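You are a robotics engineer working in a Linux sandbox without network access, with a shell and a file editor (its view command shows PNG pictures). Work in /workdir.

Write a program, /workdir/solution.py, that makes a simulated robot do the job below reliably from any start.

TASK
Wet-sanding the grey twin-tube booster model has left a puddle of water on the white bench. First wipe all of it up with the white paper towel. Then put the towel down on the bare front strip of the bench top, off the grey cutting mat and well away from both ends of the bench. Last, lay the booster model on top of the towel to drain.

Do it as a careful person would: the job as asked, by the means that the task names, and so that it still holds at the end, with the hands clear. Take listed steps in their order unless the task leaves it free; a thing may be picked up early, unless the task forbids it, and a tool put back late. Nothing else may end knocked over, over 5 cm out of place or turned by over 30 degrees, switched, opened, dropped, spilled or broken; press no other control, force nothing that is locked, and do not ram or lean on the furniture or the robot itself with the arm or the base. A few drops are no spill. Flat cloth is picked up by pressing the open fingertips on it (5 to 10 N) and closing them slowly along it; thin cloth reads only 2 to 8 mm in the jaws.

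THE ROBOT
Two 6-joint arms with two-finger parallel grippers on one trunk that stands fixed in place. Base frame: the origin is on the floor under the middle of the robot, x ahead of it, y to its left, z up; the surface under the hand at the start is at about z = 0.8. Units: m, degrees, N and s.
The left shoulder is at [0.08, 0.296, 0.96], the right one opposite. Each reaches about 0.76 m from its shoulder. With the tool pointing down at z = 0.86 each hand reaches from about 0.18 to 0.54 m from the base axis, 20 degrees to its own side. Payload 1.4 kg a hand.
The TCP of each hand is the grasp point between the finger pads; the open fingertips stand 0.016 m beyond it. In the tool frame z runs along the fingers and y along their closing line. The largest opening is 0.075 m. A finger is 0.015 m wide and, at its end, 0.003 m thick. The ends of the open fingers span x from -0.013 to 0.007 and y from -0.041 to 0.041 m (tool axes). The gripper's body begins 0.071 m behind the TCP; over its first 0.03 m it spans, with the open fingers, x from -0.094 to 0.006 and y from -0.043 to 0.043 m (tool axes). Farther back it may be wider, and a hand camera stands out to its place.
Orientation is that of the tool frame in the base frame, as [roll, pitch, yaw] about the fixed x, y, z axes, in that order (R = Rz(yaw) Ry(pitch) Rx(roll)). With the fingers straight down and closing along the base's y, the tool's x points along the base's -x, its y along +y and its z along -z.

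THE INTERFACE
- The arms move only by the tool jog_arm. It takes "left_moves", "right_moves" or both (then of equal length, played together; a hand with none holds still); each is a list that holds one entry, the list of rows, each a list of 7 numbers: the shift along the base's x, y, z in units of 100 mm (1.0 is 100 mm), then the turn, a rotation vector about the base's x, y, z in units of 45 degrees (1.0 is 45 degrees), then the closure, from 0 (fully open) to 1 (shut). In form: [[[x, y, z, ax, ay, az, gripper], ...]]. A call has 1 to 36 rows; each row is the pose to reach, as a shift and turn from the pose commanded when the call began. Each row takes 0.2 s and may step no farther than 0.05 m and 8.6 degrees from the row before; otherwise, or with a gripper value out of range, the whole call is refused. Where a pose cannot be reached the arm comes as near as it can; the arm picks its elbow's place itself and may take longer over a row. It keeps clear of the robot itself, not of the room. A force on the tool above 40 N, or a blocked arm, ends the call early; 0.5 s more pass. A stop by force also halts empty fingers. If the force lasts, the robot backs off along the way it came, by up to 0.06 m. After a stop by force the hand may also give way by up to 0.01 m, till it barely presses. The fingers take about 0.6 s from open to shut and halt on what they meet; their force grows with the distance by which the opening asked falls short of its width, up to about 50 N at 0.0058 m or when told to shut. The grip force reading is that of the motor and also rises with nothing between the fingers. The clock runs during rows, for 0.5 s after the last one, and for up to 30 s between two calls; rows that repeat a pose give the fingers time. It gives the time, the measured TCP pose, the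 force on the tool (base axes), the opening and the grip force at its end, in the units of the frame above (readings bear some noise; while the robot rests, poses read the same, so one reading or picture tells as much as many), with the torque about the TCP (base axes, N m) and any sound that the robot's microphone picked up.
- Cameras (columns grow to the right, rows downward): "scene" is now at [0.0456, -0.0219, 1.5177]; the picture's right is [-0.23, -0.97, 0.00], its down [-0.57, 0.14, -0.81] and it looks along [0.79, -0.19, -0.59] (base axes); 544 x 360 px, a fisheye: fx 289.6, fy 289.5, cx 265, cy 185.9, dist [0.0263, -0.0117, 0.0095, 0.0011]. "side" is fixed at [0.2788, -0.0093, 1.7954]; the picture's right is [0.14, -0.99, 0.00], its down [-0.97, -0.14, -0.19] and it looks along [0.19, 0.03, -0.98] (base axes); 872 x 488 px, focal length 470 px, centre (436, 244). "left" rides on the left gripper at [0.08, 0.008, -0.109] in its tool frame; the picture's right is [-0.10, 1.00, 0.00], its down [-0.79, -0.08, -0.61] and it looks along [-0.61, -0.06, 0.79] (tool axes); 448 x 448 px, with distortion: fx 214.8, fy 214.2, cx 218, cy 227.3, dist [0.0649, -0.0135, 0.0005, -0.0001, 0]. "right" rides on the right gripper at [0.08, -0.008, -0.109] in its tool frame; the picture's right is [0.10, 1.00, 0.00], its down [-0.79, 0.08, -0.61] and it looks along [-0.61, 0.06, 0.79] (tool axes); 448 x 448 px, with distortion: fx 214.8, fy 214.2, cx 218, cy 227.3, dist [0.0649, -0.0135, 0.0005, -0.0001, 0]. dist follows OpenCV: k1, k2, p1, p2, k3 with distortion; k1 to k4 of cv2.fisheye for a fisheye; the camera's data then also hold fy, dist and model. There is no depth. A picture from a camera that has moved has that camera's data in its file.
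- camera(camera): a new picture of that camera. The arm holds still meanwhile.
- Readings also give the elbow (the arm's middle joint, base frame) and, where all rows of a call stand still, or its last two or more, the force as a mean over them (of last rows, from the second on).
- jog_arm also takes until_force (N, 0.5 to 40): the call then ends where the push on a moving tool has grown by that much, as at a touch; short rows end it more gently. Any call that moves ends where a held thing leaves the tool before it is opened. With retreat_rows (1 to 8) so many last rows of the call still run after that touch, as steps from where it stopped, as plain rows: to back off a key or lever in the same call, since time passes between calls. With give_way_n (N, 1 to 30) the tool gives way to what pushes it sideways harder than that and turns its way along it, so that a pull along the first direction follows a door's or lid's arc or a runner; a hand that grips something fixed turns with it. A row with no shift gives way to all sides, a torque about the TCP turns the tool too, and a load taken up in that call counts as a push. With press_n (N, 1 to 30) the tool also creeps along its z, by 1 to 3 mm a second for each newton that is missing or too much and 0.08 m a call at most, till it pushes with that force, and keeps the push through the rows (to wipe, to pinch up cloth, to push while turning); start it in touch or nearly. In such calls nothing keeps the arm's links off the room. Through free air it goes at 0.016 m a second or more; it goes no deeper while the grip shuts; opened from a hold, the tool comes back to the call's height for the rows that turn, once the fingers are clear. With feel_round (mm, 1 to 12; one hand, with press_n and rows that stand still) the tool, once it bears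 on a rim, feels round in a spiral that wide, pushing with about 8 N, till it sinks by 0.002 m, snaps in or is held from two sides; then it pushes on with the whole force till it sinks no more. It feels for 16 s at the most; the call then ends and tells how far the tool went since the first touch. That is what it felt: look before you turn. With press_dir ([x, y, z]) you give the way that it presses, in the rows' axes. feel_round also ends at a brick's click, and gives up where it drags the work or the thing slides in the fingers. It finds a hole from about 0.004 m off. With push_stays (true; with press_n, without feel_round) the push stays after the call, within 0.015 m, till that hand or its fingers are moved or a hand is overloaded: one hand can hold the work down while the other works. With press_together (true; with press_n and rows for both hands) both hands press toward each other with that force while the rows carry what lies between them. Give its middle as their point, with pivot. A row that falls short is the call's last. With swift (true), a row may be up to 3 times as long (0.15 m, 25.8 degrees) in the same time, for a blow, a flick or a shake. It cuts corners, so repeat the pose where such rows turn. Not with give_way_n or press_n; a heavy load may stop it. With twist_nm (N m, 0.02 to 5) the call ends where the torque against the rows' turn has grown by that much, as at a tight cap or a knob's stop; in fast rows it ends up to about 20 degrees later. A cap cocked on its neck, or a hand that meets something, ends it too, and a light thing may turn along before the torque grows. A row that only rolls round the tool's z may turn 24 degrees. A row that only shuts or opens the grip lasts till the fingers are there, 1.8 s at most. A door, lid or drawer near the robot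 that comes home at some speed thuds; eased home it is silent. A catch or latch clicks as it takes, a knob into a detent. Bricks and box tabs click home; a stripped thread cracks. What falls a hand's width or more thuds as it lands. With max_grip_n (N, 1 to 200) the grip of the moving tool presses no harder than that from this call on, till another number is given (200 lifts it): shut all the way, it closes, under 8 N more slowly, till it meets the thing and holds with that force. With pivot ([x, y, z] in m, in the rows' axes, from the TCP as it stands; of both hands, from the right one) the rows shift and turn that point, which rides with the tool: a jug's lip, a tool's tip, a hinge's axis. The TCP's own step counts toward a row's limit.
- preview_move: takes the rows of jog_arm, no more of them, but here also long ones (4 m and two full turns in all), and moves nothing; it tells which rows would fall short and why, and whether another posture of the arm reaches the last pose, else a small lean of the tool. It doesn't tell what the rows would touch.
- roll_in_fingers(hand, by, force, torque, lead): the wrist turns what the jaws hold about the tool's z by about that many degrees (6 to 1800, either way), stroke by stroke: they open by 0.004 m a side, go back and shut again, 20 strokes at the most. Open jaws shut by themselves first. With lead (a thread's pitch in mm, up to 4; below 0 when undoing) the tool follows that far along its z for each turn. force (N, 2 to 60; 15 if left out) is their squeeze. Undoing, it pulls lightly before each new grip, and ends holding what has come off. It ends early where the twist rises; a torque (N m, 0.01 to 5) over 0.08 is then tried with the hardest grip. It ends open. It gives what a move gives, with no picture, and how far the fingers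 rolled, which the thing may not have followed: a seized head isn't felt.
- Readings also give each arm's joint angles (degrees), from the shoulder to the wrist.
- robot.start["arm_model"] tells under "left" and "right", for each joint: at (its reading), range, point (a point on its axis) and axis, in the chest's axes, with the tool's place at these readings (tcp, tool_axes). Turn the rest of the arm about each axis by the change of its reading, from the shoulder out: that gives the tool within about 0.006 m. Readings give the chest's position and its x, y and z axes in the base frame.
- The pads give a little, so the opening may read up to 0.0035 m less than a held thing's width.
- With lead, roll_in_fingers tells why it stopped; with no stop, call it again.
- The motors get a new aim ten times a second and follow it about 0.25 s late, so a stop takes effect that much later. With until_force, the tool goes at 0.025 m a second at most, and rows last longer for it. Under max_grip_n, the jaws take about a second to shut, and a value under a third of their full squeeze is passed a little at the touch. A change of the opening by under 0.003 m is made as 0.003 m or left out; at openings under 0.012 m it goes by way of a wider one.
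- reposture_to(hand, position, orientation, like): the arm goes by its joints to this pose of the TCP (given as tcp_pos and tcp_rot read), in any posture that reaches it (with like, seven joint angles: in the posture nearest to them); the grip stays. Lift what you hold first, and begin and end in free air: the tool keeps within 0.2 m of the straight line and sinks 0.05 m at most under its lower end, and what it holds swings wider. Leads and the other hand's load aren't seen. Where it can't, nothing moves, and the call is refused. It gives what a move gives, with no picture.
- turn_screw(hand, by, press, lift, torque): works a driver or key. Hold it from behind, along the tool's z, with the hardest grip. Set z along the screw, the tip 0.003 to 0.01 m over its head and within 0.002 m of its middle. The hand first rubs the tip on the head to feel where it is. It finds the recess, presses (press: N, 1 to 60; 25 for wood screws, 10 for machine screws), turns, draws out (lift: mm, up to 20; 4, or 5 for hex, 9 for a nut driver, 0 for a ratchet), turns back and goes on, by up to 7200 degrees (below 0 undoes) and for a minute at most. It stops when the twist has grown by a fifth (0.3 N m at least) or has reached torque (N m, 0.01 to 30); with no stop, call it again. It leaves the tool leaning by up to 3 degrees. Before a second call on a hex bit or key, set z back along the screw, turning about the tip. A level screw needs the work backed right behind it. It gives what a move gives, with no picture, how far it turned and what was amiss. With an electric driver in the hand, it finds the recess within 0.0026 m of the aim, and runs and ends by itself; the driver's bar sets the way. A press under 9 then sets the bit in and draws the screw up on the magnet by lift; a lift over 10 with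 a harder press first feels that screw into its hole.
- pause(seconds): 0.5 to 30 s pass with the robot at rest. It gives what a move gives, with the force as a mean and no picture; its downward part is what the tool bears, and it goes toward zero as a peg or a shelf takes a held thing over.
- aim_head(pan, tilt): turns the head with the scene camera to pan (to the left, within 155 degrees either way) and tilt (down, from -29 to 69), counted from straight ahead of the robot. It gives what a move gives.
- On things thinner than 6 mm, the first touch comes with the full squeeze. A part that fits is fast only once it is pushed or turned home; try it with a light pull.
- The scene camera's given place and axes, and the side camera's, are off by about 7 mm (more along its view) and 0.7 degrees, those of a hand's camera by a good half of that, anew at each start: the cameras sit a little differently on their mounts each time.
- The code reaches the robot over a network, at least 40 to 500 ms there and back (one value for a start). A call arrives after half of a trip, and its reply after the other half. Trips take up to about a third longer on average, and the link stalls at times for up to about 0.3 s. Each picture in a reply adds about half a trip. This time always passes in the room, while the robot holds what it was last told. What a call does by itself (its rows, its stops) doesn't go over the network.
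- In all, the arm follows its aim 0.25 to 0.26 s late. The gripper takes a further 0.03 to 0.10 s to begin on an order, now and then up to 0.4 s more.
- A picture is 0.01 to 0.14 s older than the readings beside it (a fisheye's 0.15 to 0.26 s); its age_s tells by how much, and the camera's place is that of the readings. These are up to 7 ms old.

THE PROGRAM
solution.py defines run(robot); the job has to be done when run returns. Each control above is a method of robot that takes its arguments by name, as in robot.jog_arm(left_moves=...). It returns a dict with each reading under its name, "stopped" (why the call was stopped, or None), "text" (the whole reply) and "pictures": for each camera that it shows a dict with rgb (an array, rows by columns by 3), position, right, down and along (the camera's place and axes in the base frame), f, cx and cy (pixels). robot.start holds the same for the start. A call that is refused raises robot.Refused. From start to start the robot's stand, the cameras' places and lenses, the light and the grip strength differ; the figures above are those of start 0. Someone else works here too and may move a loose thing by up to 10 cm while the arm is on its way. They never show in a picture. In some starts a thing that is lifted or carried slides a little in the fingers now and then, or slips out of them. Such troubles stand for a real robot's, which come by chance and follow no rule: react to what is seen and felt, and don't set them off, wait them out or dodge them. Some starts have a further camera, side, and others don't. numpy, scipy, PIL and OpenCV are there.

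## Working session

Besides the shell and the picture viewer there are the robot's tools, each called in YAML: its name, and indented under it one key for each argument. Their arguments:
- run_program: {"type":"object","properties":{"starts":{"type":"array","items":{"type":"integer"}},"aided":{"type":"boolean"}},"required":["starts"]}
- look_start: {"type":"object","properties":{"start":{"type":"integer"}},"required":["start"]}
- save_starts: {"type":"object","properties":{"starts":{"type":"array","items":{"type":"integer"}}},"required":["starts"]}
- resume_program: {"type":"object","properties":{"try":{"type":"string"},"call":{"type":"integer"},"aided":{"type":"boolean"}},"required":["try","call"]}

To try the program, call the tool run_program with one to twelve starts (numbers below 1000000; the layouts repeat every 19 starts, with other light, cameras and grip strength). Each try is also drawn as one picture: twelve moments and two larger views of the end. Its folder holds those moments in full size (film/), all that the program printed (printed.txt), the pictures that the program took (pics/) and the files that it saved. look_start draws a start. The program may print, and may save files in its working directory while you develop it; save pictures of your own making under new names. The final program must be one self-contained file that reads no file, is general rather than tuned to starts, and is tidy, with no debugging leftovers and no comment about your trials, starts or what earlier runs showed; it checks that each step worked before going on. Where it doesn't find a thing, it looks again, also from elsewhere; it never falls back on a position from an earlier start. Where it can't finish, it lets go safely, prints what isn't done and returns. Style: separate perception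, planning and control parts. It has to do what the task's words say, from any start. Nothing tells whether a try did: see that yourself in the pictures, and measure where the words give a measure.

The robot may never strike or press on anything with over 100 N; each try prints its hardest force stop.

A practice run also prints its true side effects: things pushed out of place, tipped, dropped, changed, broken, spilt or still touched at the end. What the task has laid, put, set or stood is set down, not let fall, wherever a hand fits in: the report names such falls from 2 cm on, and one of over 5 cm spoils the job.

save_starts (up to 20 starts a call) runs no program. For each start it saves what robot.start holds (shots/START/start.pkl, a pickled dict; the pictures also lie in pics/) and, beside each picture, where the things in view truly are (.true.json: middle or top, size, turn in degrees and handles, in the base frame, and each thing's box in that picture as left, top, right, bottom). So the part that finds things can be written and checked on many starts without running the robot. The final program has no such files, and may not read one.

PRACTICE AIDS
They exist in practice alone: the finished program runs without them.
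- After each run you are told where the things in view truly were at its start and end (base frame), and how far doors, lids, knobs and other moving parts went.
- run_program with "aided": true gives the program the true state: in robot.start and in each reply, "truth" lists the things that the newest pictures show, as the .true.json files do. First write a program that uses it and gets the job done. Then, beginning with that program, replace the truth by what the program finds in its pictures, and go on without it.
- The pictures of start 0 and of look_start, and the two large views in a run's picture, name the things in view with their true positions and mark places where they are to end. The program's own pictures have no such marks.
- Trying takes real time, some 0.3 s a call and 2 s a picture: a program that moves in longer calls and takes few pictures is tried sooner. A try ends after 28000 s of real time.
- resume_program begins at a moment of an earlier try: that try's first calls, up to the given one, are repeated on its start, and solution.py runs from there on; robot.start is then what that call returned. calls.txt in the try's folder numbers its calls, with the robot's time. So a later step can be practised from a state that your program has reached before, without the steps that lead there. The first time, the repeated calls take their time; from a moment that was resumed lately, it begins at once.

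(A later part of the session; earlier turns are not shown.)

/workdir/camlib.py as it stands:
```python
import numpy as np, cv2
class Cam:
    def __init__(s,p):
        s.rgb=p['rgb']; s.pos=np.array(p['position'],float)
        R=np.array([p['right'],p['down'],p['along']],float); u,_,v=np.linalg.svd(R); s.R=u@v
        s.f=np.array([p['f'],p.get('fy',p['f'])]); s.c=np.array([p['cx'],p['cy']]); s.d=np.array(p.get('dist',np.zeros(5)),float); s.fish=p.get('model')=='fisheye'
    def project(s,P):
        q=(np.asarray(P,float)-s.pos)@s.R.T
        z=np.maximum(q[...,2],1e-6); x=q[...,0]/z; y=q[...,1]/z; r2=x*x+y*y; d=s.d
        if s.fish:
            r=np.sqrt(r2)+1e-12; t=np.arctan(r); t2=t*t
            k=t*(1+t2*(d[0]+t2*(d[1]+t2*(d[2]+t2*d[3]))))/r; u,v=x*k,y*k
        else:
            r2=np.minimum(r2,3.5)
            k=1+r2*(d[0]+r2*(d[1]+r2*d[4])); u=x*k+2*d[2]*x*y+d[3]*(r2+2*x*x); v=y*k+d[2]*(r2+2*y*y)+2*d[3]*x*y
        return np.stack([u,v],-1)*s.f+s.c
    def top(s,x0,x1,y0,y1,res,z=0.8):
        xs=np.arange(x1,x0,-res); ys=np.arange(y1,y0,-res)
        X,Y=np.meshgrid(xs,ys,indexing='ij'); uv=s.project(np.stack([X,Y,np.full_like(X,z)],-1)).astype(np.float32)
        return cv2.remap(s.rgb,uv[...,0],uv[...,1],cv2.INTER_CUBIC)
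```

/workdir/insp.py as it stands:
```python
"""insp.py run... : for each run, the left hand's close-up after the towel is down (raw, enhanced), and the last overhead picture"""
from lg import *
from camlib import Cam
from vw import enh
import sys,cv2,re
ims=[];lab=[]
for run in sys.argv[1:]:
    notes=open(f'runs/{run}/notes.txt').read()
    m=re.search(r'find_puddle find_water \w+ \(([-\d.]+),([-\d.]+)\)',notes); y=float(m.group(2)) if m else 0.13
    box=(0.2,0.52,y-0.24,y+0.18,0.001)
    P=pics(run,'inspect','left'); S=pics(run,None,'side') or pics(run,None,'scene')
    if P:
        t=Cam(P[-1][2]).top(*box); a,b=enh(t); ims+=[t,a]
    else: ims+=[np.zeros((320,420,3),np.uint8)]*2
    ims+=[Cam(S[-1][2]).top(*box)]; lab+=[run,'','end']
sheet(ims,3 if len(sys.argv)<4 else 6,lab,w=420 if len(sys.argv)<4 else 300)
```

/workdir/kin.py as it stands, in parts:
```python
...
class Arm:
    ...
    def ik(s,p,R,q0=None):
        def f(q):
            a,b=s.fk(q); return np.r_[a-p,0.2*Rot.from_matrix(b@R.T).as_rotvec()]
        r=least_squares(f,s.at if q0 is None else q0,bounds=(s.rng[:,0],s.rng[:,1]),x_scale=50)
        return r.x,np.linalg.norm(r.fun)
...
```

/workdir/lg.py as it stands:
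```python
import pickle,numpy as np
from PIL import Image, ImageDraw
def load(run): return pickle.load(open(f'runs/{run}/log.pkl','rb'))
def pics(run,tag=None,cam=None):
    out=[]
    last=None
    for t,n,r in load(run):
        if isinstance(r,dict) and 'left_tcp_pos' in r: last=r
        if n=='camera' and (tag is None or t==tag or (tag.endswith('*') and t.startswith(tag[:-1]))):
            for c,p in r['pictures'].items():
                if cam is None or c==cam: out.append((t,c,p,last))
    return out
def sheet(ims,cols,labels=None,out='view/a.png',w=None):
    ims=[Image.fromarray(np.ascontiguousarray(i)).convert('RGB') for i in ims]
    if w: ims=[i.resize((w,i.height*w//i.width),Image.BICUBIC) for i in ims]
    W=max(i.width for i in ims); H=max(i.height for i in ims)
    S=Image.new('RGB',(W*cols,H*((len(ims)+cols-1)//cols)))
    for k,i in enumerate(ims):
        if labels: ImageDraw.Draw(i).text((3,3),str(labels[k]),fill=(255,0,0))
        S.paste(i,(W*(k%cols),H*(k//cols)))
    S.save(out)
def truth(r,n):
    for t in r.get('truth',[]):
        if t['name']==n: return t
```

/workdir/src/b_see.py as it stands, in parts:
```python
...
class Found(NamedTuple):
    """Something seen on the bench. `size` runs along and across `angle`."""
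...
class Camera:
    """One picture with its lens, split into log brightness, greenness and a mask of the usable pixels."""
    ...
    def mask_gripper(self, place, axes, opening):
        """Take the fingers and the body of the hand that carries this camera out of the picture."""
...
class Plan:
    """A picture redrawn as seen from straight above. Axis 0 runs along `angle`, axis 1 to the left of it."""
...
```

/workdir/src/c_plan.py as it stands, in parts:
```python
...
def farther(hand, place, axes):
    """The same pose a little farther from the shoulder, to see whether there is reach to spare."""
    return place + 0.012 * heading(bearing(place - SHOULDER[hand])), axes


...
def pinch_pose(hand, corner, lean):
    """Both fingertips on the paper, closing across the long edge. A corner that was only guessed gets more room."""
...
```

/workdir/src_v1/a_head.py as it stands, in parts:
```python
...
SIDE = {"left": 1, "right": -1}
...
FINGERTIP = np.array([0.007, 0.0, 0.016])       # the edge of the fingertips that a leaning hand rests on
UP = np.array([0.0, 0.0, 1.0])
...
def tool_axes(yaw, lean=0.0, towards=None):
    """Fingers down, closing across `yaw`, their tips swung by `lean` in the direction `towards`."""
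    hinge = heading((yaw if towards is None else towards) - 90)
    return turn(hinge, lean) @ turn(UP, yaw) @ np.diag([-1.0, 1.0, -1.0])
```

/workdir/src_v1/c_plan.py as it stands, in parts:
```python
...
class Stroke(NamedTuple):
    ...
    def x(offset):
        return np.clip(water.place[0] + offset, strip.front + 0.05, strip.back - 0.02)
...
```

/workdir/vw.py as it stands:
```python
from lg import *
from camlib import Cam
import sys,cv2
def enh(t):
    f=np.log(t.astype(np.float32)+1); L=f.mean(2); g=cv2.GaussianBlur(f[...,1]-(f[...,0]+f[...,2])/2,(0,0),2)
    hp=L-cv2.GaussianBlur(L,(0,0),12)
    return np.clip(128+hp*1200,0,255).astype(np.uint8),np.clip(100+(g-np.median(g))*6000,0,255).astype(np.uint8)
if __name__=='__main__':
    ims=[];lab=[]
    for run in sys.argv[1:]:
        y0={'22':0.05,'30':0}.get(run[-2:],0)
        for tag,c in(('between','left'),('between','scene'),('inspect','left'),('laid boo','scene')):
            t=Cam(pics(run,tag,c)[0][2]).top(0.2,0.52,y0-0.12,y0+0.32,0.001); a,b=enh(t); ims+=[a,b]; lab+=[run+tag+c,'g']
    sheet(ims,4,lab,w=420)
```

View /workdir/runs/044_start100/film.png

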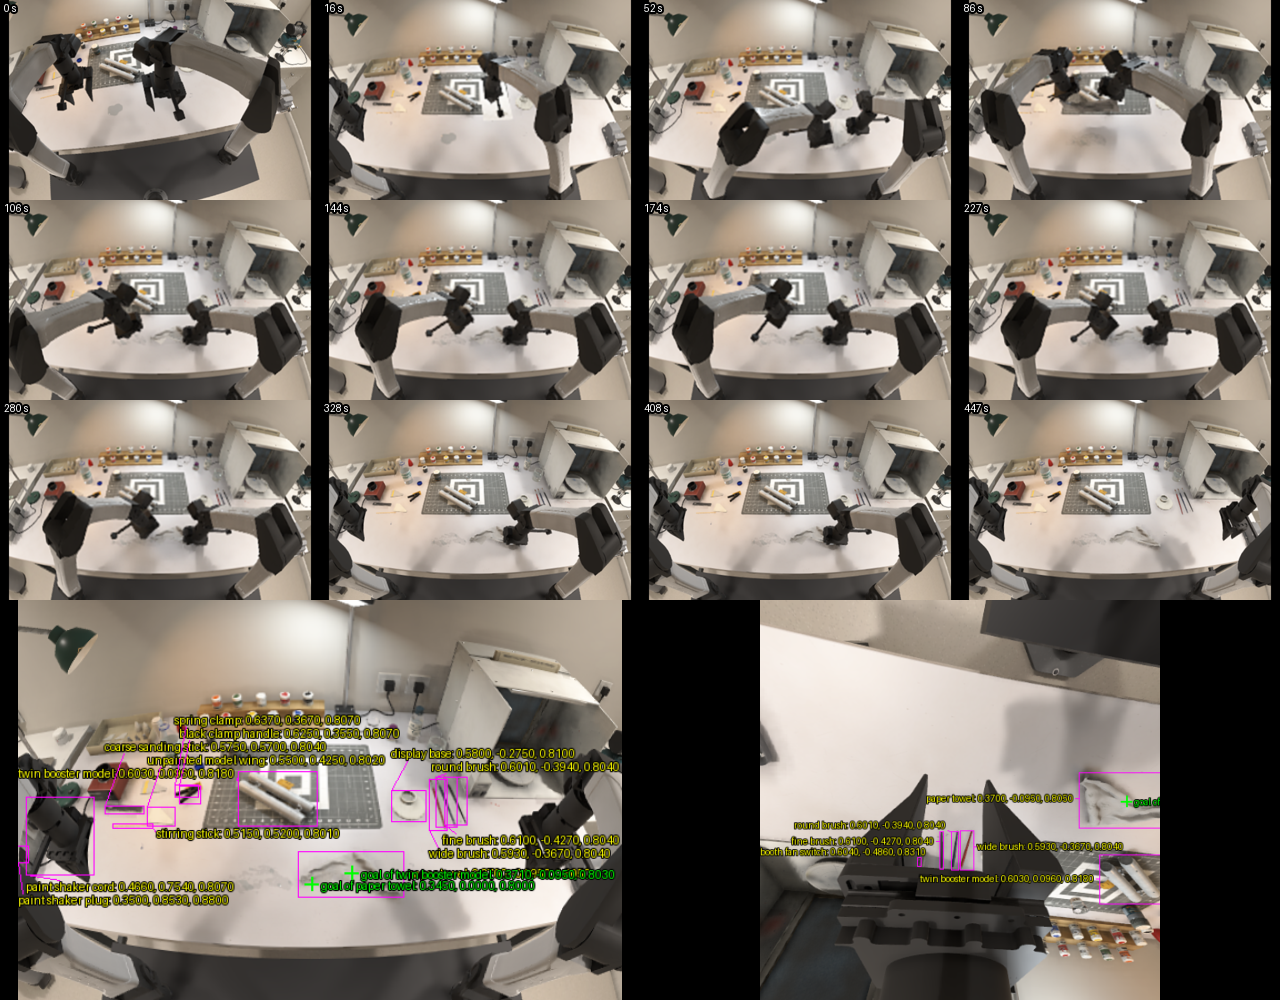

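```bash
cd /workdir && python insp.py 044_start101 044_start102 044_start104 044_start105; for s in 104 105; do echo == $s; cut -c1-190 runs/044_start$s/notes.txt | grep -v -E 'strip|level_f|puddle'; done; python - <<'E'
from lg import *
import glob
exec(open('src/a_head.py').read())
for d in sorted(glob.glob('runs/04[134]*')):
    L=load(d[5:]); i=[k for k,x in enumerate(L) if x[0]=='wipe']
    if not i: continue
    r=[x[2] for x in L[:i[0]] if 'left_tcp_pos' in x[2]][-1]
    tip=lambda h:np.array(r[h+'_tcp_pos'])+Rotation.from_euler('xyz',r[h+'_tcp_rot'],degrees=True).as_matrix()@FINGERTIP
    print(d[5:],np.linalg.norm((tip('left')-tip('right'))[:2]).round(3),tip('left').round(3),tip('right').round(3),r['left_opening'],r['right_opening'])
E
```

```text
== 104
7 5.8 get_ready ->  None
7 5.8 get_ready mounts {'left': array([-2.,  3., -2.]), 'right': array([1., 1., 0.])}
9 5.8 take_first_corner find_flat_towel scene (0.619,-0.056) a4 s0.679 [0.28  0.155]
9 5.8 take_first_corner find_flat_towel side (0.610,-0.065) a3 s0.921 [0.28  0.155]
9 5.8 take_first_corner FAULT flat (-0.05, 0.07, 0)
12 11.2 pinch find_corner hand (0.467,0.074) a2 s0.376 []
14 12.9 pinch find_corner hand (0.494,0.073) a7 s0.558 []
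14 12.9 pinch find_corner scene (0.525,0.099) a-4 s0.554 []
14 12.9 pinch find_corner side (0.518,0.095) a-1 s0.613 []
15 14.6 pinch_up CUT None ["right hand out of reach, approached as far as the arm can: row 1 (row 1: the arm can't take that pose from this posture; short by 0.017 m and 2.0 degrees)"]
16 15.8 pinch_up CUT None ['right hand out of reach, approached as far as the arm can: row 3 (row 3: joint 3 at its end (1 is at the shoulder); short by 0.0 m and 0.0 degrees)']
18 19.7 pinch_up CUT None ["right hand out of reach, approached as far as the arm can: row 4 (row 4: the arm can't take that pose from this posture; short by 0.016 m and 1.0 degrees)"]
18 19.7 pinch_up -> right False
18 19.7 pinch -> right None
19 23.0 take_first_corner ->  None
21 23.0 take_first_corner find_flat_towel scene (0.588,-0.082) a3 s0.687 [0.28  0.155]
21 23.0 take_first_corner find_flat_towel side (0.587,-0.086) a3 s0.896 [0.28  0.155]
24 27.5 pinch find_corner hand (0.470,0.023) a3 s0.96 []
26 29.1 pinch find_corner hand (0.466,0.021) a4 s0.929 []
26 29.1 pinch find_corner scene (0.468,0.011) a4 s0.719 []
26 29.1 pinch find_corner side (0.464,0.003) a4 s0.994 []
30 47.6 pinch_up -> right True
30 47.6 pinch -> right (0.466,0.021) a4 s0.929 []
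31 54.6 take_first_corner ->  None
33 54.6 take_second_corner find_corner scene (0.306,-0.012) a-90 s0.941 []
33 54.6 take_second_corner find_corner side (0.309,-0.011) a-90 s0.956 []
36 58.8 pinch find_corner hand (0.308,-0.030) a-92 s1.01 []
38 60.3 pinch find_corner hand (0.310,-0.027) a-93 s0.993 []
38 60.3 pinch find_corner scene (0.308,-0.022) a-90 s0.941 []
38 60.3 pinch find_corner side (0.307,-0.029) a-90 s0.958 []
45 73.2 pinch_up -> left True
45 73.2 pinch -> left (0.310,-0.027) a-93 s0.993 []
45 73.2 take_second_corner -> right None
58 117.7 wipe find_drops hand 0.0
59 117.7 wipe find_drops hand 3.1e-05
62 133.1 wipe ->  None
67 139.7 put_towel_down find_laid_towel scene (0.313,0.131) a91 s0.022 [0.271 0.085]
67 139.7 put_towel_down find_laid_towel side (0.313,0.126) a93 s0.0217 [0.268 0.084]
67 139.7 put_towel_down find_water scene None
67 139.7 put_towel_down find_water side None
67 139.7 put_towel_down ->  True
67 139.7 put_towel_down shifts {'scene': array([ 2., -5.,  0.]), 'side': array([3., 2., 0.])} towel (0.313,0.131) a91 s0.022 [0.271 0.085]
72 144.6 move_booster find_booster scene (0.621,0.153) a57 s0.89 [0.222 0.074]
72 144.6 move_booster find_booster side (0.605,0.148) a55 s0.969 [0.222 0.074]
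72 144.6 move_booster FAULT boo (-0.04, -0.055, 0)
72 144.6 move_booster find_moved_towel scene None
72 144.6 move_booster find_moved_towel side None
75 150.3 grasp find_booster hand (0.566,0.088) a52 s0.99 [0.222 0.074]
77 152.2 grasp find_booster hand (0.561,0.081) a52 s0.989 [0.222 0.074]
79 155.4 grasp find_booster hand (0.563,0.068) a59 s0.993 [0.222 0.074]
79 155.4 grasp miss 0.0061 0.0026
81 159.7 grasp ->  (0.574,0.087) a59 s0 []
85 169.2 set_down ->  True
88 175.7 release ->  None
90 175.7 move_booster find_booster scene (0.305,0.196) a-82 s0.915 [0.222 0.074]
90 175.7 move_booster find_booster side (0.306,0.200) a-82 s0.93 [0.222 0.074]
90 175.7 move_booster find_moved_towel scene None
90 175.7 move_booster find_moved_towel side None
93 180.2 grasp find_booster hand (0.301,0.185) a-84 s0.973 [0.222 0.074]
95 182.1 grasp find_booster hand (0.299,0.228) a-83 s0.959 [0.222 0.074]
97 185.3 grasp find_booster hand (0.301,0.239) a-81 s0.969 [0.222 0.074]
97 185.3 grasp miss 0.0016 -0.0019
99 189.8 grasp ->  (0.305,0.214) a-81 s0 []
103 196.8 set_down ->  True
106 203.7 release ->  None
108 203.7 move_booster find_booster scene (0.318,0.124) a-89 s0.919 [0.222 0.074]
108 203.7 move_booster find_booster side (0.319,0.125) a-87 s0.954 [0.222 0.074]
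108 203.7 move_booster find_moved_towel scene None
108 203.7 move_booster find_moved_towel side None
108 203.7 move_booster ->  None
== 105
7 6.7 get_ready ->  None
7 6.7 get_ready mounts {'left': array([-0.,  0., -0.]), 'right': array([ 0., -5.,  0.])}
9 6.7 take_first_corner find_flat_towel scene (0.610,-0.159) a4 s0.623 [0.28  0.155]
9 6.7 take_first_corner find_flat_towel side (0.610,-0.159) a4 s0.884 [0.28  0.155]
9 6.7 take_first_corner FAULT flat (0.03, -0.04, 0)
12 13.3 pinch find_corner hand (0.468,-0.083) a5 s0.983 []
14 15.8 pinch find_corner hand (0.468,-0.083) a7 s0.891 []
14 15.8 pinch find_corner scene (0.462,-0.092) a3 s0.64 []
14 15.8 pinch find_corner side (0.465,-0.090) a3 s1 []
18 26.6 pinch_up -> right True
18 26.6 pinch -> right (0.468,-0.083) a7 s0.891 []
19 34.3 take_first_corner ->  None
21 34.3 take_second_corner find_corner scene (0.323,-0.064) a-93 s0.809 []
21 34.3 take_second_corner find_corner side (0.323,-0.067) a-91 s1.02 []
24 39.9 pinch find_corner hand (0.320,-0.073) a-90 s0.962 []
26 41.9 pinch find_corner hand (0.320,-0.074) a-89 s0.981 []
26 41.9 pinch find_corner scene (0.316,-0.073) a-92 s0.809 []
26 41.9 pinch find_corner side (0.320,-0.075) a-90 s1.01 []
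33 57.1 pinch_up -> left True
33 57.1 pinch -> left (0.320,-0.074) a-89 s0.981 []
33 57.1 take_second_corner -> right None
46 103.9 wipe find_drops hand 0.000104
47 103.9 wipe find_drops hand 0.000126
54 125.6 wipe find_drops hand 0.0
55 125.6 wipe find_drops hand 0.0
58 142.2 wipe ->  None
63 158.7 put_towel_down find_laid_towel scene (0.307,0.018) a88 s0.0225 [0.279 0.085]
63 158.7 put_towel_down find_laid_towel side (0.305,0.021) a89 s0.0218 [0.274 0.084]
63 158.7 put_towel_down find_water scene None
63 158.7 put_towel_down find_water side None
63 158.7 put_towel_down ->  True
63 158.7 put_towel_down shifts {'scene': array([ 4., -1.,  0.]), 'side': array([-0.,  1.,  0.])} towel (0.307,0.018) a88 s0.0225 [0.279 0.085]
68 166.0 move_booster find_booster scene (0.612,0.046) a51 s0.875 [0.222 0.074]
68 166.0 move_booster find_booster side (0.602,0.053) a56 s0.964 [0.222 0.074]
68 166.0 move_booster FAULT boo (-0.065, 0.045, 0)
68 166.0 move_booster find_moved_towel scene None
68 166.0 move_booster find_moved_towel side None
71 172.8 grasp find_booster hand (0.558,0.076) a55 s0.832 [0.222 0.074]
73 175.5 grasp find_booster hand (0.560,0.067) a57 s0.774 [0.222 0.074]
75 179.3 grasp find_booster hand (0.559,0.054) a60 s0.739 [0.222 0.074]
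75 179.3 grasp ->  None
78 188.6 release ->  None
80 188.6 move_booster find_booster scene (0.620,0.050) a56 s0.871 [0.222 0.074]
80 188.6 move_booster find_booster side (0.603,0.053) a55 s0.956 [0.222 0.074]
80 188.6 move_booster find_moved_towel scene None
80 188.6 move_booster find_moved_towel side None
83 195.6 grasp find_booster hand (0.601,0.044) a56 s0.991 [0.222 0.074]
85 198.1 grasp find_booster hand (0.599,0.040) a55 s0.992 [0.222 0.074]
87 202.0 grasp find_booster hand (0.594,0.034) a54 s0.99 [0.222 0.074]
87 202.0 grasp miss -0.0029 0.0001
89 207.1 grasp ->  (0.606,0.050) a54 s0 []
93 217.5 set_down ->  True
96 225.1 release ->  None
98 225.1 move_booster find_booster scene (0.300,0.009) a86 s0.944 [0.222 0.074]
98 225.1 move_booster find_booster side (0.295,0.010) a87 s0.932 [0.222 0.074]
98 225.1 move_booster find_moved_towel scene None
98 225.1 move_booster find_moved_towel side None
98 225.1 move_booster ->  None
041_start35 0.218 [ 0.334 -0.093  0.823] [ 0.367 -0.309  0.818] 0.0017 0.0017
041_start44 0.22 [ 0.337 -0.032  0.819] [ 0.35  -0.252  0.803] 0.0015 0.0017
041_start45 0.218 [ 0.346 -0.1    0.814] [ 0.388 -0.314  0.815] 0.0017 0.0017
041_start46 0.226 [ 0.325 -0.083  0.813] [ 0.364 -0.306  0.821] 0.0017 0.0017
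043_start106 0.241 [ 0.346 -0.071  0.812] [ 0.376 -0.31   0.819] 0.0016 0.0017
043_start126 0.235 [ 0.316 -0.011  0.82 ] [ 0.353 -0.243  0.805] 0.0018 0.0018
043_start144 0.228 [ 0.328 -0.084  0.811] [ 0.372 -0.308  0.82 ] 0.0017 0.0017
043_start149 0.212 [ 0.312 -0.106  0.821] [ 0.371 -0.31   0.818] 0.0017 0.0017
043_start20 0.228 [ 0.327 -0.092  0.822] [ 0.378 -0.315  0.816] 0.0015 0.0018
043_start7 0.219 [ 0.352 -0.1    0.819] [ 0.396 -0.315  0.818] 0.0017 0.0017
044_start100 0.232 [ 0.334 -0.081  0.818] [ 0.366 -0.311  0.817] 0.0016 0.0016
044_start101 0.222 [ 0.343 -0.035  0.817] [ 0.373 -0.255  0.808] 0.0017 0.0017
044_start102 0.155 [ 0.337 -0.156  0.808] [ 0.338 -0.311  0.81 ] 0.0016 0.0016
044_start103 0.231 [ 0.317 -0.084  0.818] [ 0.372 -0.309  0.818] 0.0016 0.0016
044_start104 0.228 [ 0.337 -0.034  0.819] [ 0.356 -0.261  0.811] 0.0016 0.0016
044_start105 0.235 [ 0.348 -0.077  0.809] [ 0.372 -0.311  0.817] 0.0014 0.0018
```

View /workdir/view/a.png

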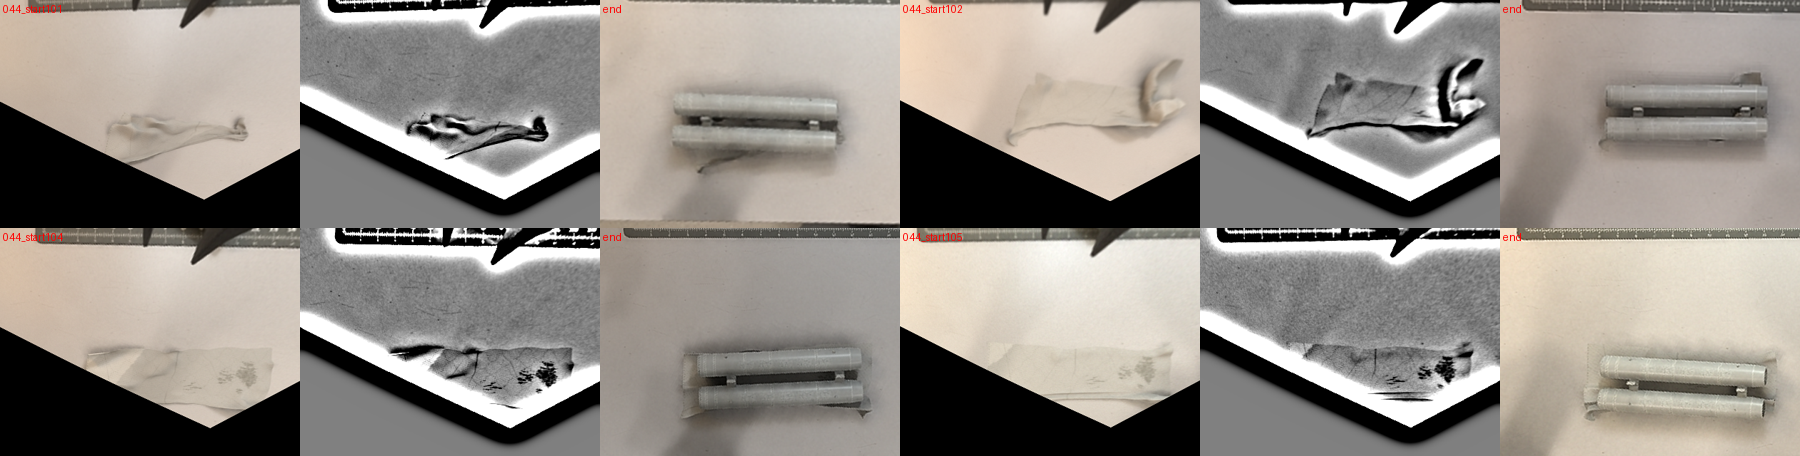

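```bash
cd /workdir && python - <<'E'
from lg import *
ims=[];lab=[]
for s,tag,n in ((104,'pinch',2),(104,'grasp',3),(105,'grasp',3)):
    for t,c,p,r in pics(f'044_start{s}',tag)[:n]:
        ims.append(p['rgb']); lab.append((s,c,r[c+'_tcp_pos']))
sheet(ims,4,lab)
E
echo booster; cat runs/03[6-9]*/notes.txt runs/04[0-3]*/notes.txt | grep 'find_booster hand' | sed 's/.* s\([0-9.]*\) .*/\1/' | sort -n | head -12 | tr '\n' ' '; echo; echo corner; cat runs/03[6-9]*/notes.txt runs/04[0-3]*/notes.txt | grep 'find_corner hand' | sed 's/.* s\([0-9.]*\) .*/\1/' | sort -n | head -12| tr '\n' ' '
```

```text
booster
0.677 0.691 0.691 0.691 0.693 0.694 0.699 0.699 0.699 0.7 0.7 0.724 
corner
0 0 0 0.649 0.816 0.834 0.846 0.855 0.864 0.871 0.884 0.887 
```

View /workdir/view/a.png

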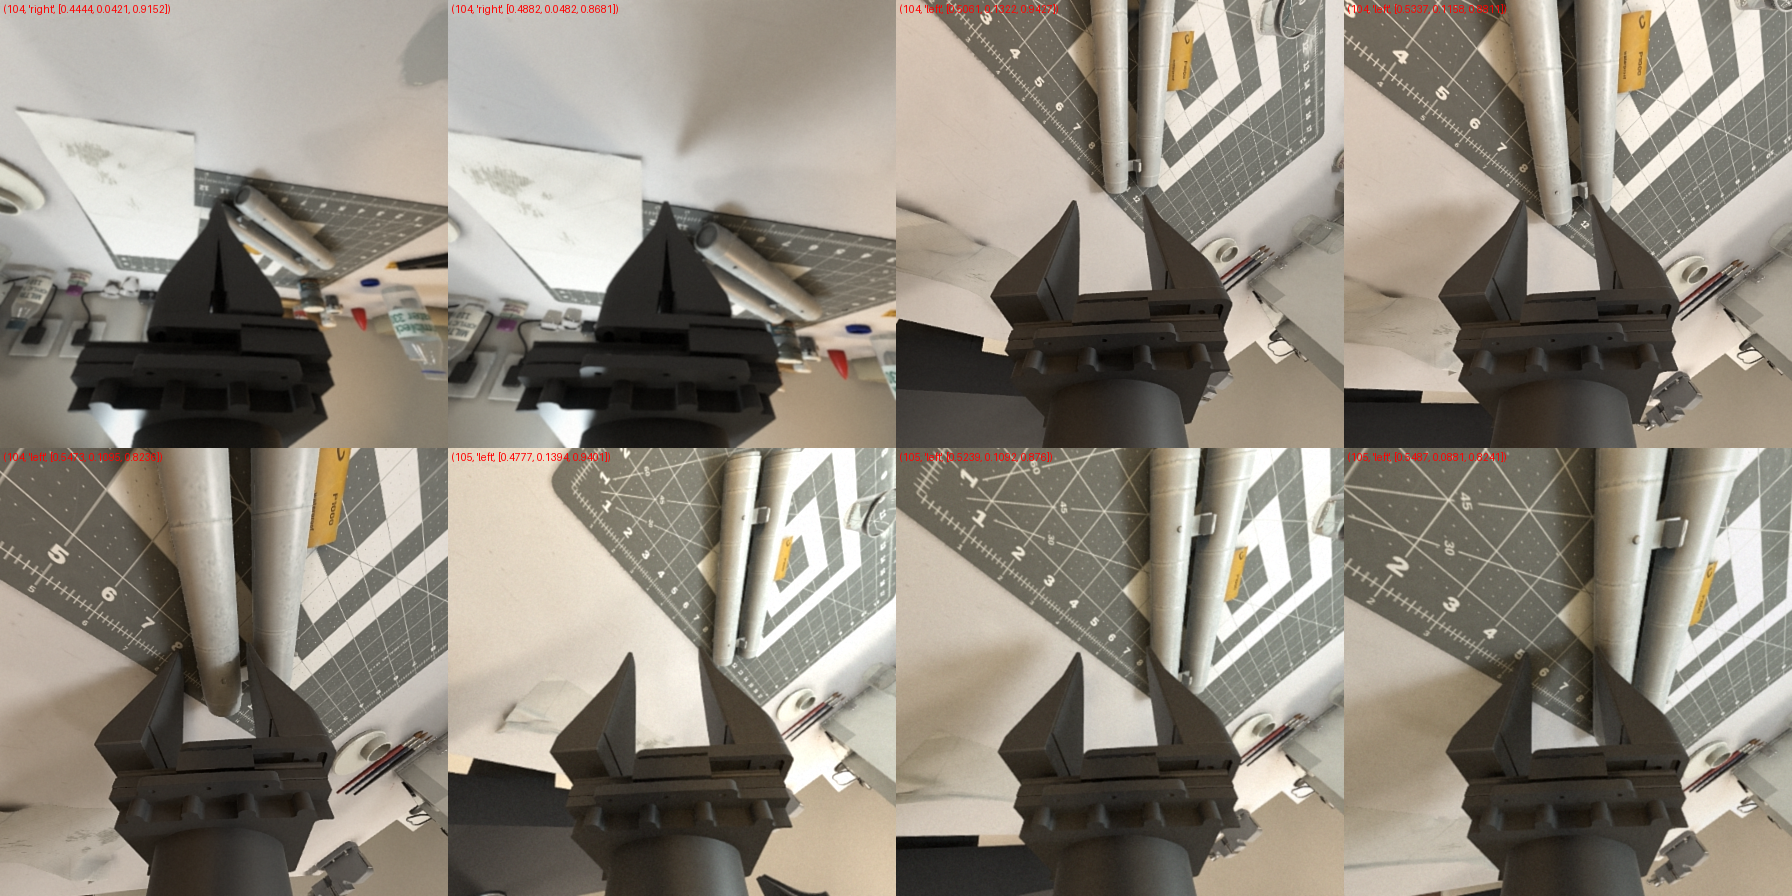

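```bash
cd /workdir && echo booster; cat runs/04[0-4]*/notes.txt | grep 'find_booster hand' | sed 's/.* s\([0-9.]*\) .*/\1/' | sort -n | head -16 | tr '\n' ' '; echo;  cat runs/04[0-4]*/notes.txt | grep 'find_booster s' | sed 's/.* s\([0-9.]*\) .*/\1/' | sort -n | head -16 | tr '\n' ' '; echo
cat > ev7.py <<'E'
"""darkness of the inside of each corner that a hand camera found"""
import glob,re
from lg import *
exec(open('src/a_head.py').read()+open('src/b_see.py').read()+open('src/c_plan.py').read())
out=[]
for d in sorted(glob.glob('runs/03[6-9]*/notes.txt')+glob.glob('runs/04*/notes.txt')):
    run=d.split('/')[1]; L=load(run); last=None
    for m in re.finditer(r'^(\d+) \S+ \w+ find_corner (\w+) \(([-\d.]+),([-\d.]+)\) a([-\d]+) s([\d.]+)',open(d).read(),re.M):
        i=int(m[1]); 
        if m[2]!='hand': continue
        (c,p),=L[i][2]['pictures'].items(); r=[x[2] for x in L[:i] if 'left_tcp_pos' in x[2]][-1]
        cam=Camera(p); cam.mask_gripper(np.array(r[c+'_tcp_pos']),Rotation.from_euler('xyz',r[c+'_tcp_rot'],degrees=True).as_matrix(),r[c+'_opening'])
        plan=Plan(cam,np.array([float(m[3]),float(m[4]),0.8]),0.1,0.001,float(m[5])); seen=plan.usable>0.99
        white=np.percentile(plan.bright[seen],85); side=SIDE[c]
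        ins=seen&(plan.along>0.01)&(plan.along<0.06)&(side*plan.across>0.01)&(side*plan.across<0.06)
        out.append((round(float(white-np.percentile(plan.bright[ins],30)),2) if ins.any() else 9,round(float((plan.bright[ins]<white-0.4).sum()/2500),2),round(ins.sum()/2500,2),run,c,m[6]))
for o in sorted(out)[::-1][:25]: print(o)
E
python ev7.py
```

```text
booster
0.739 0.774 0.832 0.903 0.946 0.955 0.956 0.959 0.962 0.965 0.969 0.972 0.973 0.973 0.973 0.977 
0.848 0.856 0.871 0.875 0.878 0.881 0.886 0.889 0.89 0.89 0.89 0.891 0.891 0.892 0.894 0.9 
(0.39, 0.28, np.float64(0.96), '044_start104', 'right', '0.376')
(0.36, 0.2, np.float64(0.89), '044_start101', 'right', '0.459')
(0.17, 0.02, np.float64(0.96), '044_start101', 'right', '0.517')
(0.13, 0.0, np.float64(0.96), '044_start102', 'left', '1.03')
(0.11, 0.0, np.float64(0.96), '044_start102', 'left', '1.03')
(0.11, 0.0, np.float64(0.96), '037_start36', 'left', '0.951')
(0.09, 0.0, np.float64(0.96), '044_start100', 'left', '0.609')
(0.09, 0.0, np.float64(0.96), '044_start100', 'left', '0.438')
(0.09, 0.0, np.float64(0.96), '044_start100', 'left', '0.402')
(0.08, 0.0, np.float64(0.95), '037_start36', 'left', '0.855')
(0.07, 0.0, np.float64(0.96), '044_start100', 'left', '0.625')
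(0.07, 0.0, np.float64(0.96), '044_start100', 'left', '0.599')
(0.07, 0.0, np.float64(0.96), '044_start100', 'left', '0.585')
(0.07, 0.0, np.float64(0.96), '044_start100', 'left', '0.571')
(0.07, 0.0, np.float64(0.96), '044_start100', 'left', '0.544')
(0.06, 0.0, np.float64(0.96), '044_start100', 'left', '0.638')
(0.06, 0.0, np.float64(0.96), '044_start100', 'left', '0.559')
(0.06, 0.0, np.float64(0.96), '044_start100', 'left', '0.537')
(0.06, 0.0, np.float64(0.96), '044_start100', 'left', '0.527')
(0.05, 0.0, np.float64(0.96), '044_start100', 'left', '0.553')
(0.05, 0.0, np.float64(0.96), '044_start100', 'left', '0.553')
(0.05, 0.0, np.float64(0.96), '044_start100', 'left', '0.548')
(0.05, 0.0, np.float64(0.96), '043_start149', 'left', '0.951')
(0.05, 0.0, np.float64(0.96), '043_start106', 'left', '0.993')
(0.05, 0.0, np.float64(0.96), '041_start45', 'right', '0.988')
```

```bash
cd /workdir && grep -H 'find_booster hand' runs/04[0-4]*/notes.txt | grep -E 's0\.9[0-6]' | cut -c1-120; cut -c1-150 runs/044_start101/notes.txt | sed -n '24,34p;100,200p'
```

```text
runs/040_start42/notes.txt:28 155.4 grasp find_booster hand (0.333,0.013) a-88 s0.962 []
runs/040_start42/notes.txt:30 157.2 grasp find_booster hand (0.334,0.006) a-86 s0.965 []
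runs/041_start45/notes.txt:84 156.3 grasp find_booster hand (0.320,0.002) a86 s0.955 [0.222 0.074]
runs/041_start45/notes.txt:86 158.0 grasp find_booster hand (0.320,-0.011) a88 s0.956 [0.222 0.074]
runs/041_start45/notes.txt:106 182.0 grasp find_booster hand (0.454,0.296) a31 s0.903 [0.222 0.074]
runs/041_start45/notes.txt:108 183.7 grasp find_booster hand (0.439,0.286) a31 s0.946 [0.222 0.074]
runs/044_start104/notes.txt:95 182.1 grasp find_booster hand (0.299,0.228) a-83 s0.959 [0.222 0.074]
runs/044_start104/notes.txt:97 185.3 grasp find_booster hand (0.301,0.239) a-81 s0.969 [0.222 0.074]
31 52.8 level_fingers -> left None
33 58.2 pinch_up -> left True
33 58.2 pinch -> left (0.315,-0.031) a-85 s0.988 []
33 58.2 take_second_corner -> right None
37 73.2 wipe FAULT right
38 75.1 wipe CUT None ["right hand out of reach, approached as far as the arm can: row 1 (row 1: the arm can't take that pose from this posture; short
43 84.1 recover_towel ->  None
45 84.1 take_second_corner find_corner scene None
45 84.1 take_second_corner find_corner side (0.354,0.166) a105 s0.504 []
50 89.0 pinch find_corner hand None
50 89.0 pinch -> right None
167 244.0 level_fingers -> right None
169 247.8 pinch_up -> right False
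169 247.8 pinch -> right None
171 252.1 take_second_corner -> left None
173 252.1 take_second_corner find_corner scene None
173 252.1 take_second_corner find_corner side None
173 252.1 take_second_corner find_laid_towel scene (0.412,0.153) a114 s0.00456 [0.109 0.049]
173 252.1 take_second_corner find_laid_towel side (0.367,0.209) a112 s0.00824 [0.184 0.048]
177 256.8 pinch find_corner hand None
179 258.4 pinch find_corner hand None
191 273.0 level_fingers -> right None
193 276.7 pinch_up -> right False
193 276.7 pinch -> right None
195 281.2 take_second_corner -> left None
197 281.2 take_second_corner find_corner scene None
197 281.2 take_second_corner find_corner side None
197 281.2 take_second_corner find_laid_towel scene (0.410,0.160) a118 s0.00504 [0.116 0.045]
197 281.2 take_second_corner find_laid_towel side (0.367,0.208) a112 s0.0083 [0.186 0.049]
201 285.9 pinch find_corner hand None
203 287.4 pinch find_corner hand None
208 294.8 level_fingers -> right None
210 298.7 pinch_up -> right False
210 298.7 pinch -> right None
212 303.1 take_second_corner -> left None
214 303.1 take_second_corner find_corner scene None
214 303.1 take_second_corner find_corner side (0.320,0.183) a70 s0.326 []
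219 308.1 pinch find_corner hand (0.364,0.215) a80 s0.517 []
220 309.6 pinch CUT None ["right hand out of reach, approached as far as the arm can: row 2 (row 2: the arm can't take that pose from this posture; sh
221 309.6 pinch find_corner hand None
221 309.6 pinch find_corner scene (0.361,0.196) a102 s0.491 []
221 309.6 pinch find_corner side None
233 325.0 level_fingers -> right None
235 330.0 pinch_up -> right True
235 330.0 pinch -> right (0.364,0.215) a80 s0.517 []
235 330.0 take_second_corner -> left None
248 372.5 wipe find_drops hand 0.0
249 372.5 wipe find_drops hand 0.0
252 387.5 wipe ->  None
257 393.8 put_towel_down find_laid_towel scene (0.335,0.175) a97 s0.00551 [0.149 0.045]
257 393.8 put_towel_down find_laid_towel side (0.320,0.162) a99 s0.00749 [0.149 0.056]
257 393.8 put_towel_down find_water scene None
257 393.8 put_towel_down find_water side None
257 393.8 put_towel_down ->  True
257 393.8 put_towel_down shifts {'scene': array([ 3., 20.,  0.]), 'side': array([ -6., -15.,   0.])} towel (0.338,0.146) a90 s0 [0.196 0.095]
262 398.8 move_booster find_booster scene (0.630,0.165) a56 s0.919 [0.222 0.074]
262 398.8 move_booster find_booster side (0.608,0.134) a53 s0.934 [0.222 0.074]
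262 398.8 move_booster find_moved_towel scene None
262 398.8 move_booster find_moved_towel side None
265 404.9 grasp find_booster hand (0.602,0.135) a56 s0.991 [0.222 0.074]
267 406.7 grasp find_booster hand (0.598,0.129) a56 s0.992 [0.222 0.074]
269 410.0 grasp find_booster hand (0.589,0.125) a53 s0.993 [0.222 0.074]
269 410.0 grasp miss -0.0051 -0.0003
271 414.3 grasp ->  (0.600,0.140) a53 s0 []
275 423.4 set_down ->  True
278 430.3 release ->  None
280 430.3 move_booster find_booster scene (0.357,0.165) a-92 s0.942 [0.222 0.074]
280 430.3 move_booster find_booster side (0.342,0.141) a87 s0.946 [0.222 0.074]
280 430.3 move_booster find_moved_towel scene None
280 430.3 move_booster find_moved_towel side None
280 430.3 move_booster ->  None
```

```bash
cd /workdir && python - <<'E'
from kin import *
exec(open('src/a_head.py').read()+open('src/b_see.py').read()+open('src/c_plan.py').read())
np.set_printoptions(precision=3,suppress=True,linewidth=150)
print(Rr.rng)
for dx,dy in[(0,0),(0.05,0),(0.1,0),(0.07,0.07),(0,0.1),(0,-0.1),(-0.1,0),(0.07,-0.07)]:
    c=Found(np.array([0.466+dx,0.009+dy,0.8]),3,1)
    o=[]
    for lean in(20,28,36,45):
        p,R=pinch_pose('right',c,lean); o+=[round(max(Rr.ik(*farther('right',p,R))[1],Rr.ik(p+0.09*UP,R)[1]),3)]
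    print(dx,dy,o)
for h,arm in(('left',L),('right',Rr)):
    s=SIDE[h]
    for y,z,lean in [(-0.02,1.1,30),(0.0,1.1,20),(0.0,1.1,30),(0.1,0.98,20),(0.27,0.828,10),(0.3,0.828,10)]:
        q,e=arm.ik(np.array([0.33,s*y,z]),tool_axes(-85*s,lean)); print(h,y,z,lean,q.round(),round(e,4))
E
```

```text
[[-148.  173.]
 [ -88.  118.]
 [   2.  175.]
 [ -88.   88.]
 [   2.  178.]
 [-118.  118.]]
0 0 [np.float64(0.0), np.float64(0.0), np.float64(0.0), np.float64(0.0)]
0.05 0 [np.float64(0.009), np.float64(0.0), np.float64(0.0), np.float64(0.0)]
0.1 0 [np.float64(0.035), np.float64(0.014), np.float64(0.0), np.float64(0.0)]
0.07 0.07 [np.float64(0.043), np.float64(0.023), np.float64(0.004), np.float64(0.0)]
0 0.1 [np.float64(0.023), np.float64(0.005), np.float64(0.0), np.float64(0.0)]
0 -0.1 [np.float64(0.0), np.float64(0.0), np.float64(0.0), np.float64(0.0)]
-0.1 0 [np.float64(0.0), np.float64(0.0), np.float64(0.0), np.float64(0.0)]
0.07 -0.07 [np.float64(0.0), np.float64(0.0), np.float64(0.0), np.float64(0.0)]
left -0.02 1.1 30 [ 46.  28.  42.  86.  72. -35.] 0.0
left 0.0 1.1 20 [ 47.  26.  46.  88.  78. -36.] 0.0173
left 0.0 1.1 30 [ 44.  23.  49.  84.  71. -37.] 0.0
left 0.1 0.98 20 [ 35.   8.  95.  64.  75. -49.] 0.0
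left 0.27 0.828 10 [  9.  10. 129.  38.  80. -75.] 0.0
left 0.3 0.828 10 [  3.  10. 130.  39.  80. -82.] 0.0
right -0.02 1.1 30 [ 46.  28.  43.  86.  72. -35.] 0.0
right 0.0 1.1 20 [ 47.  26.  46.  88.  78. -36.] 0.0173
right 0.0 1.1 30 [ 44.  23.  49.  84.  71. -37.] 0.0
right 0.1 0.98 20 [ 34.   8.  95.  64.  75. -49.] 0.0
right 0.27 0.828 10 [  9.  10. 129.  38.  80. -76.] 0.0
right 0.3 0.828 10 [  3.  10. 130.  39.  80. -82.] 0.0
```

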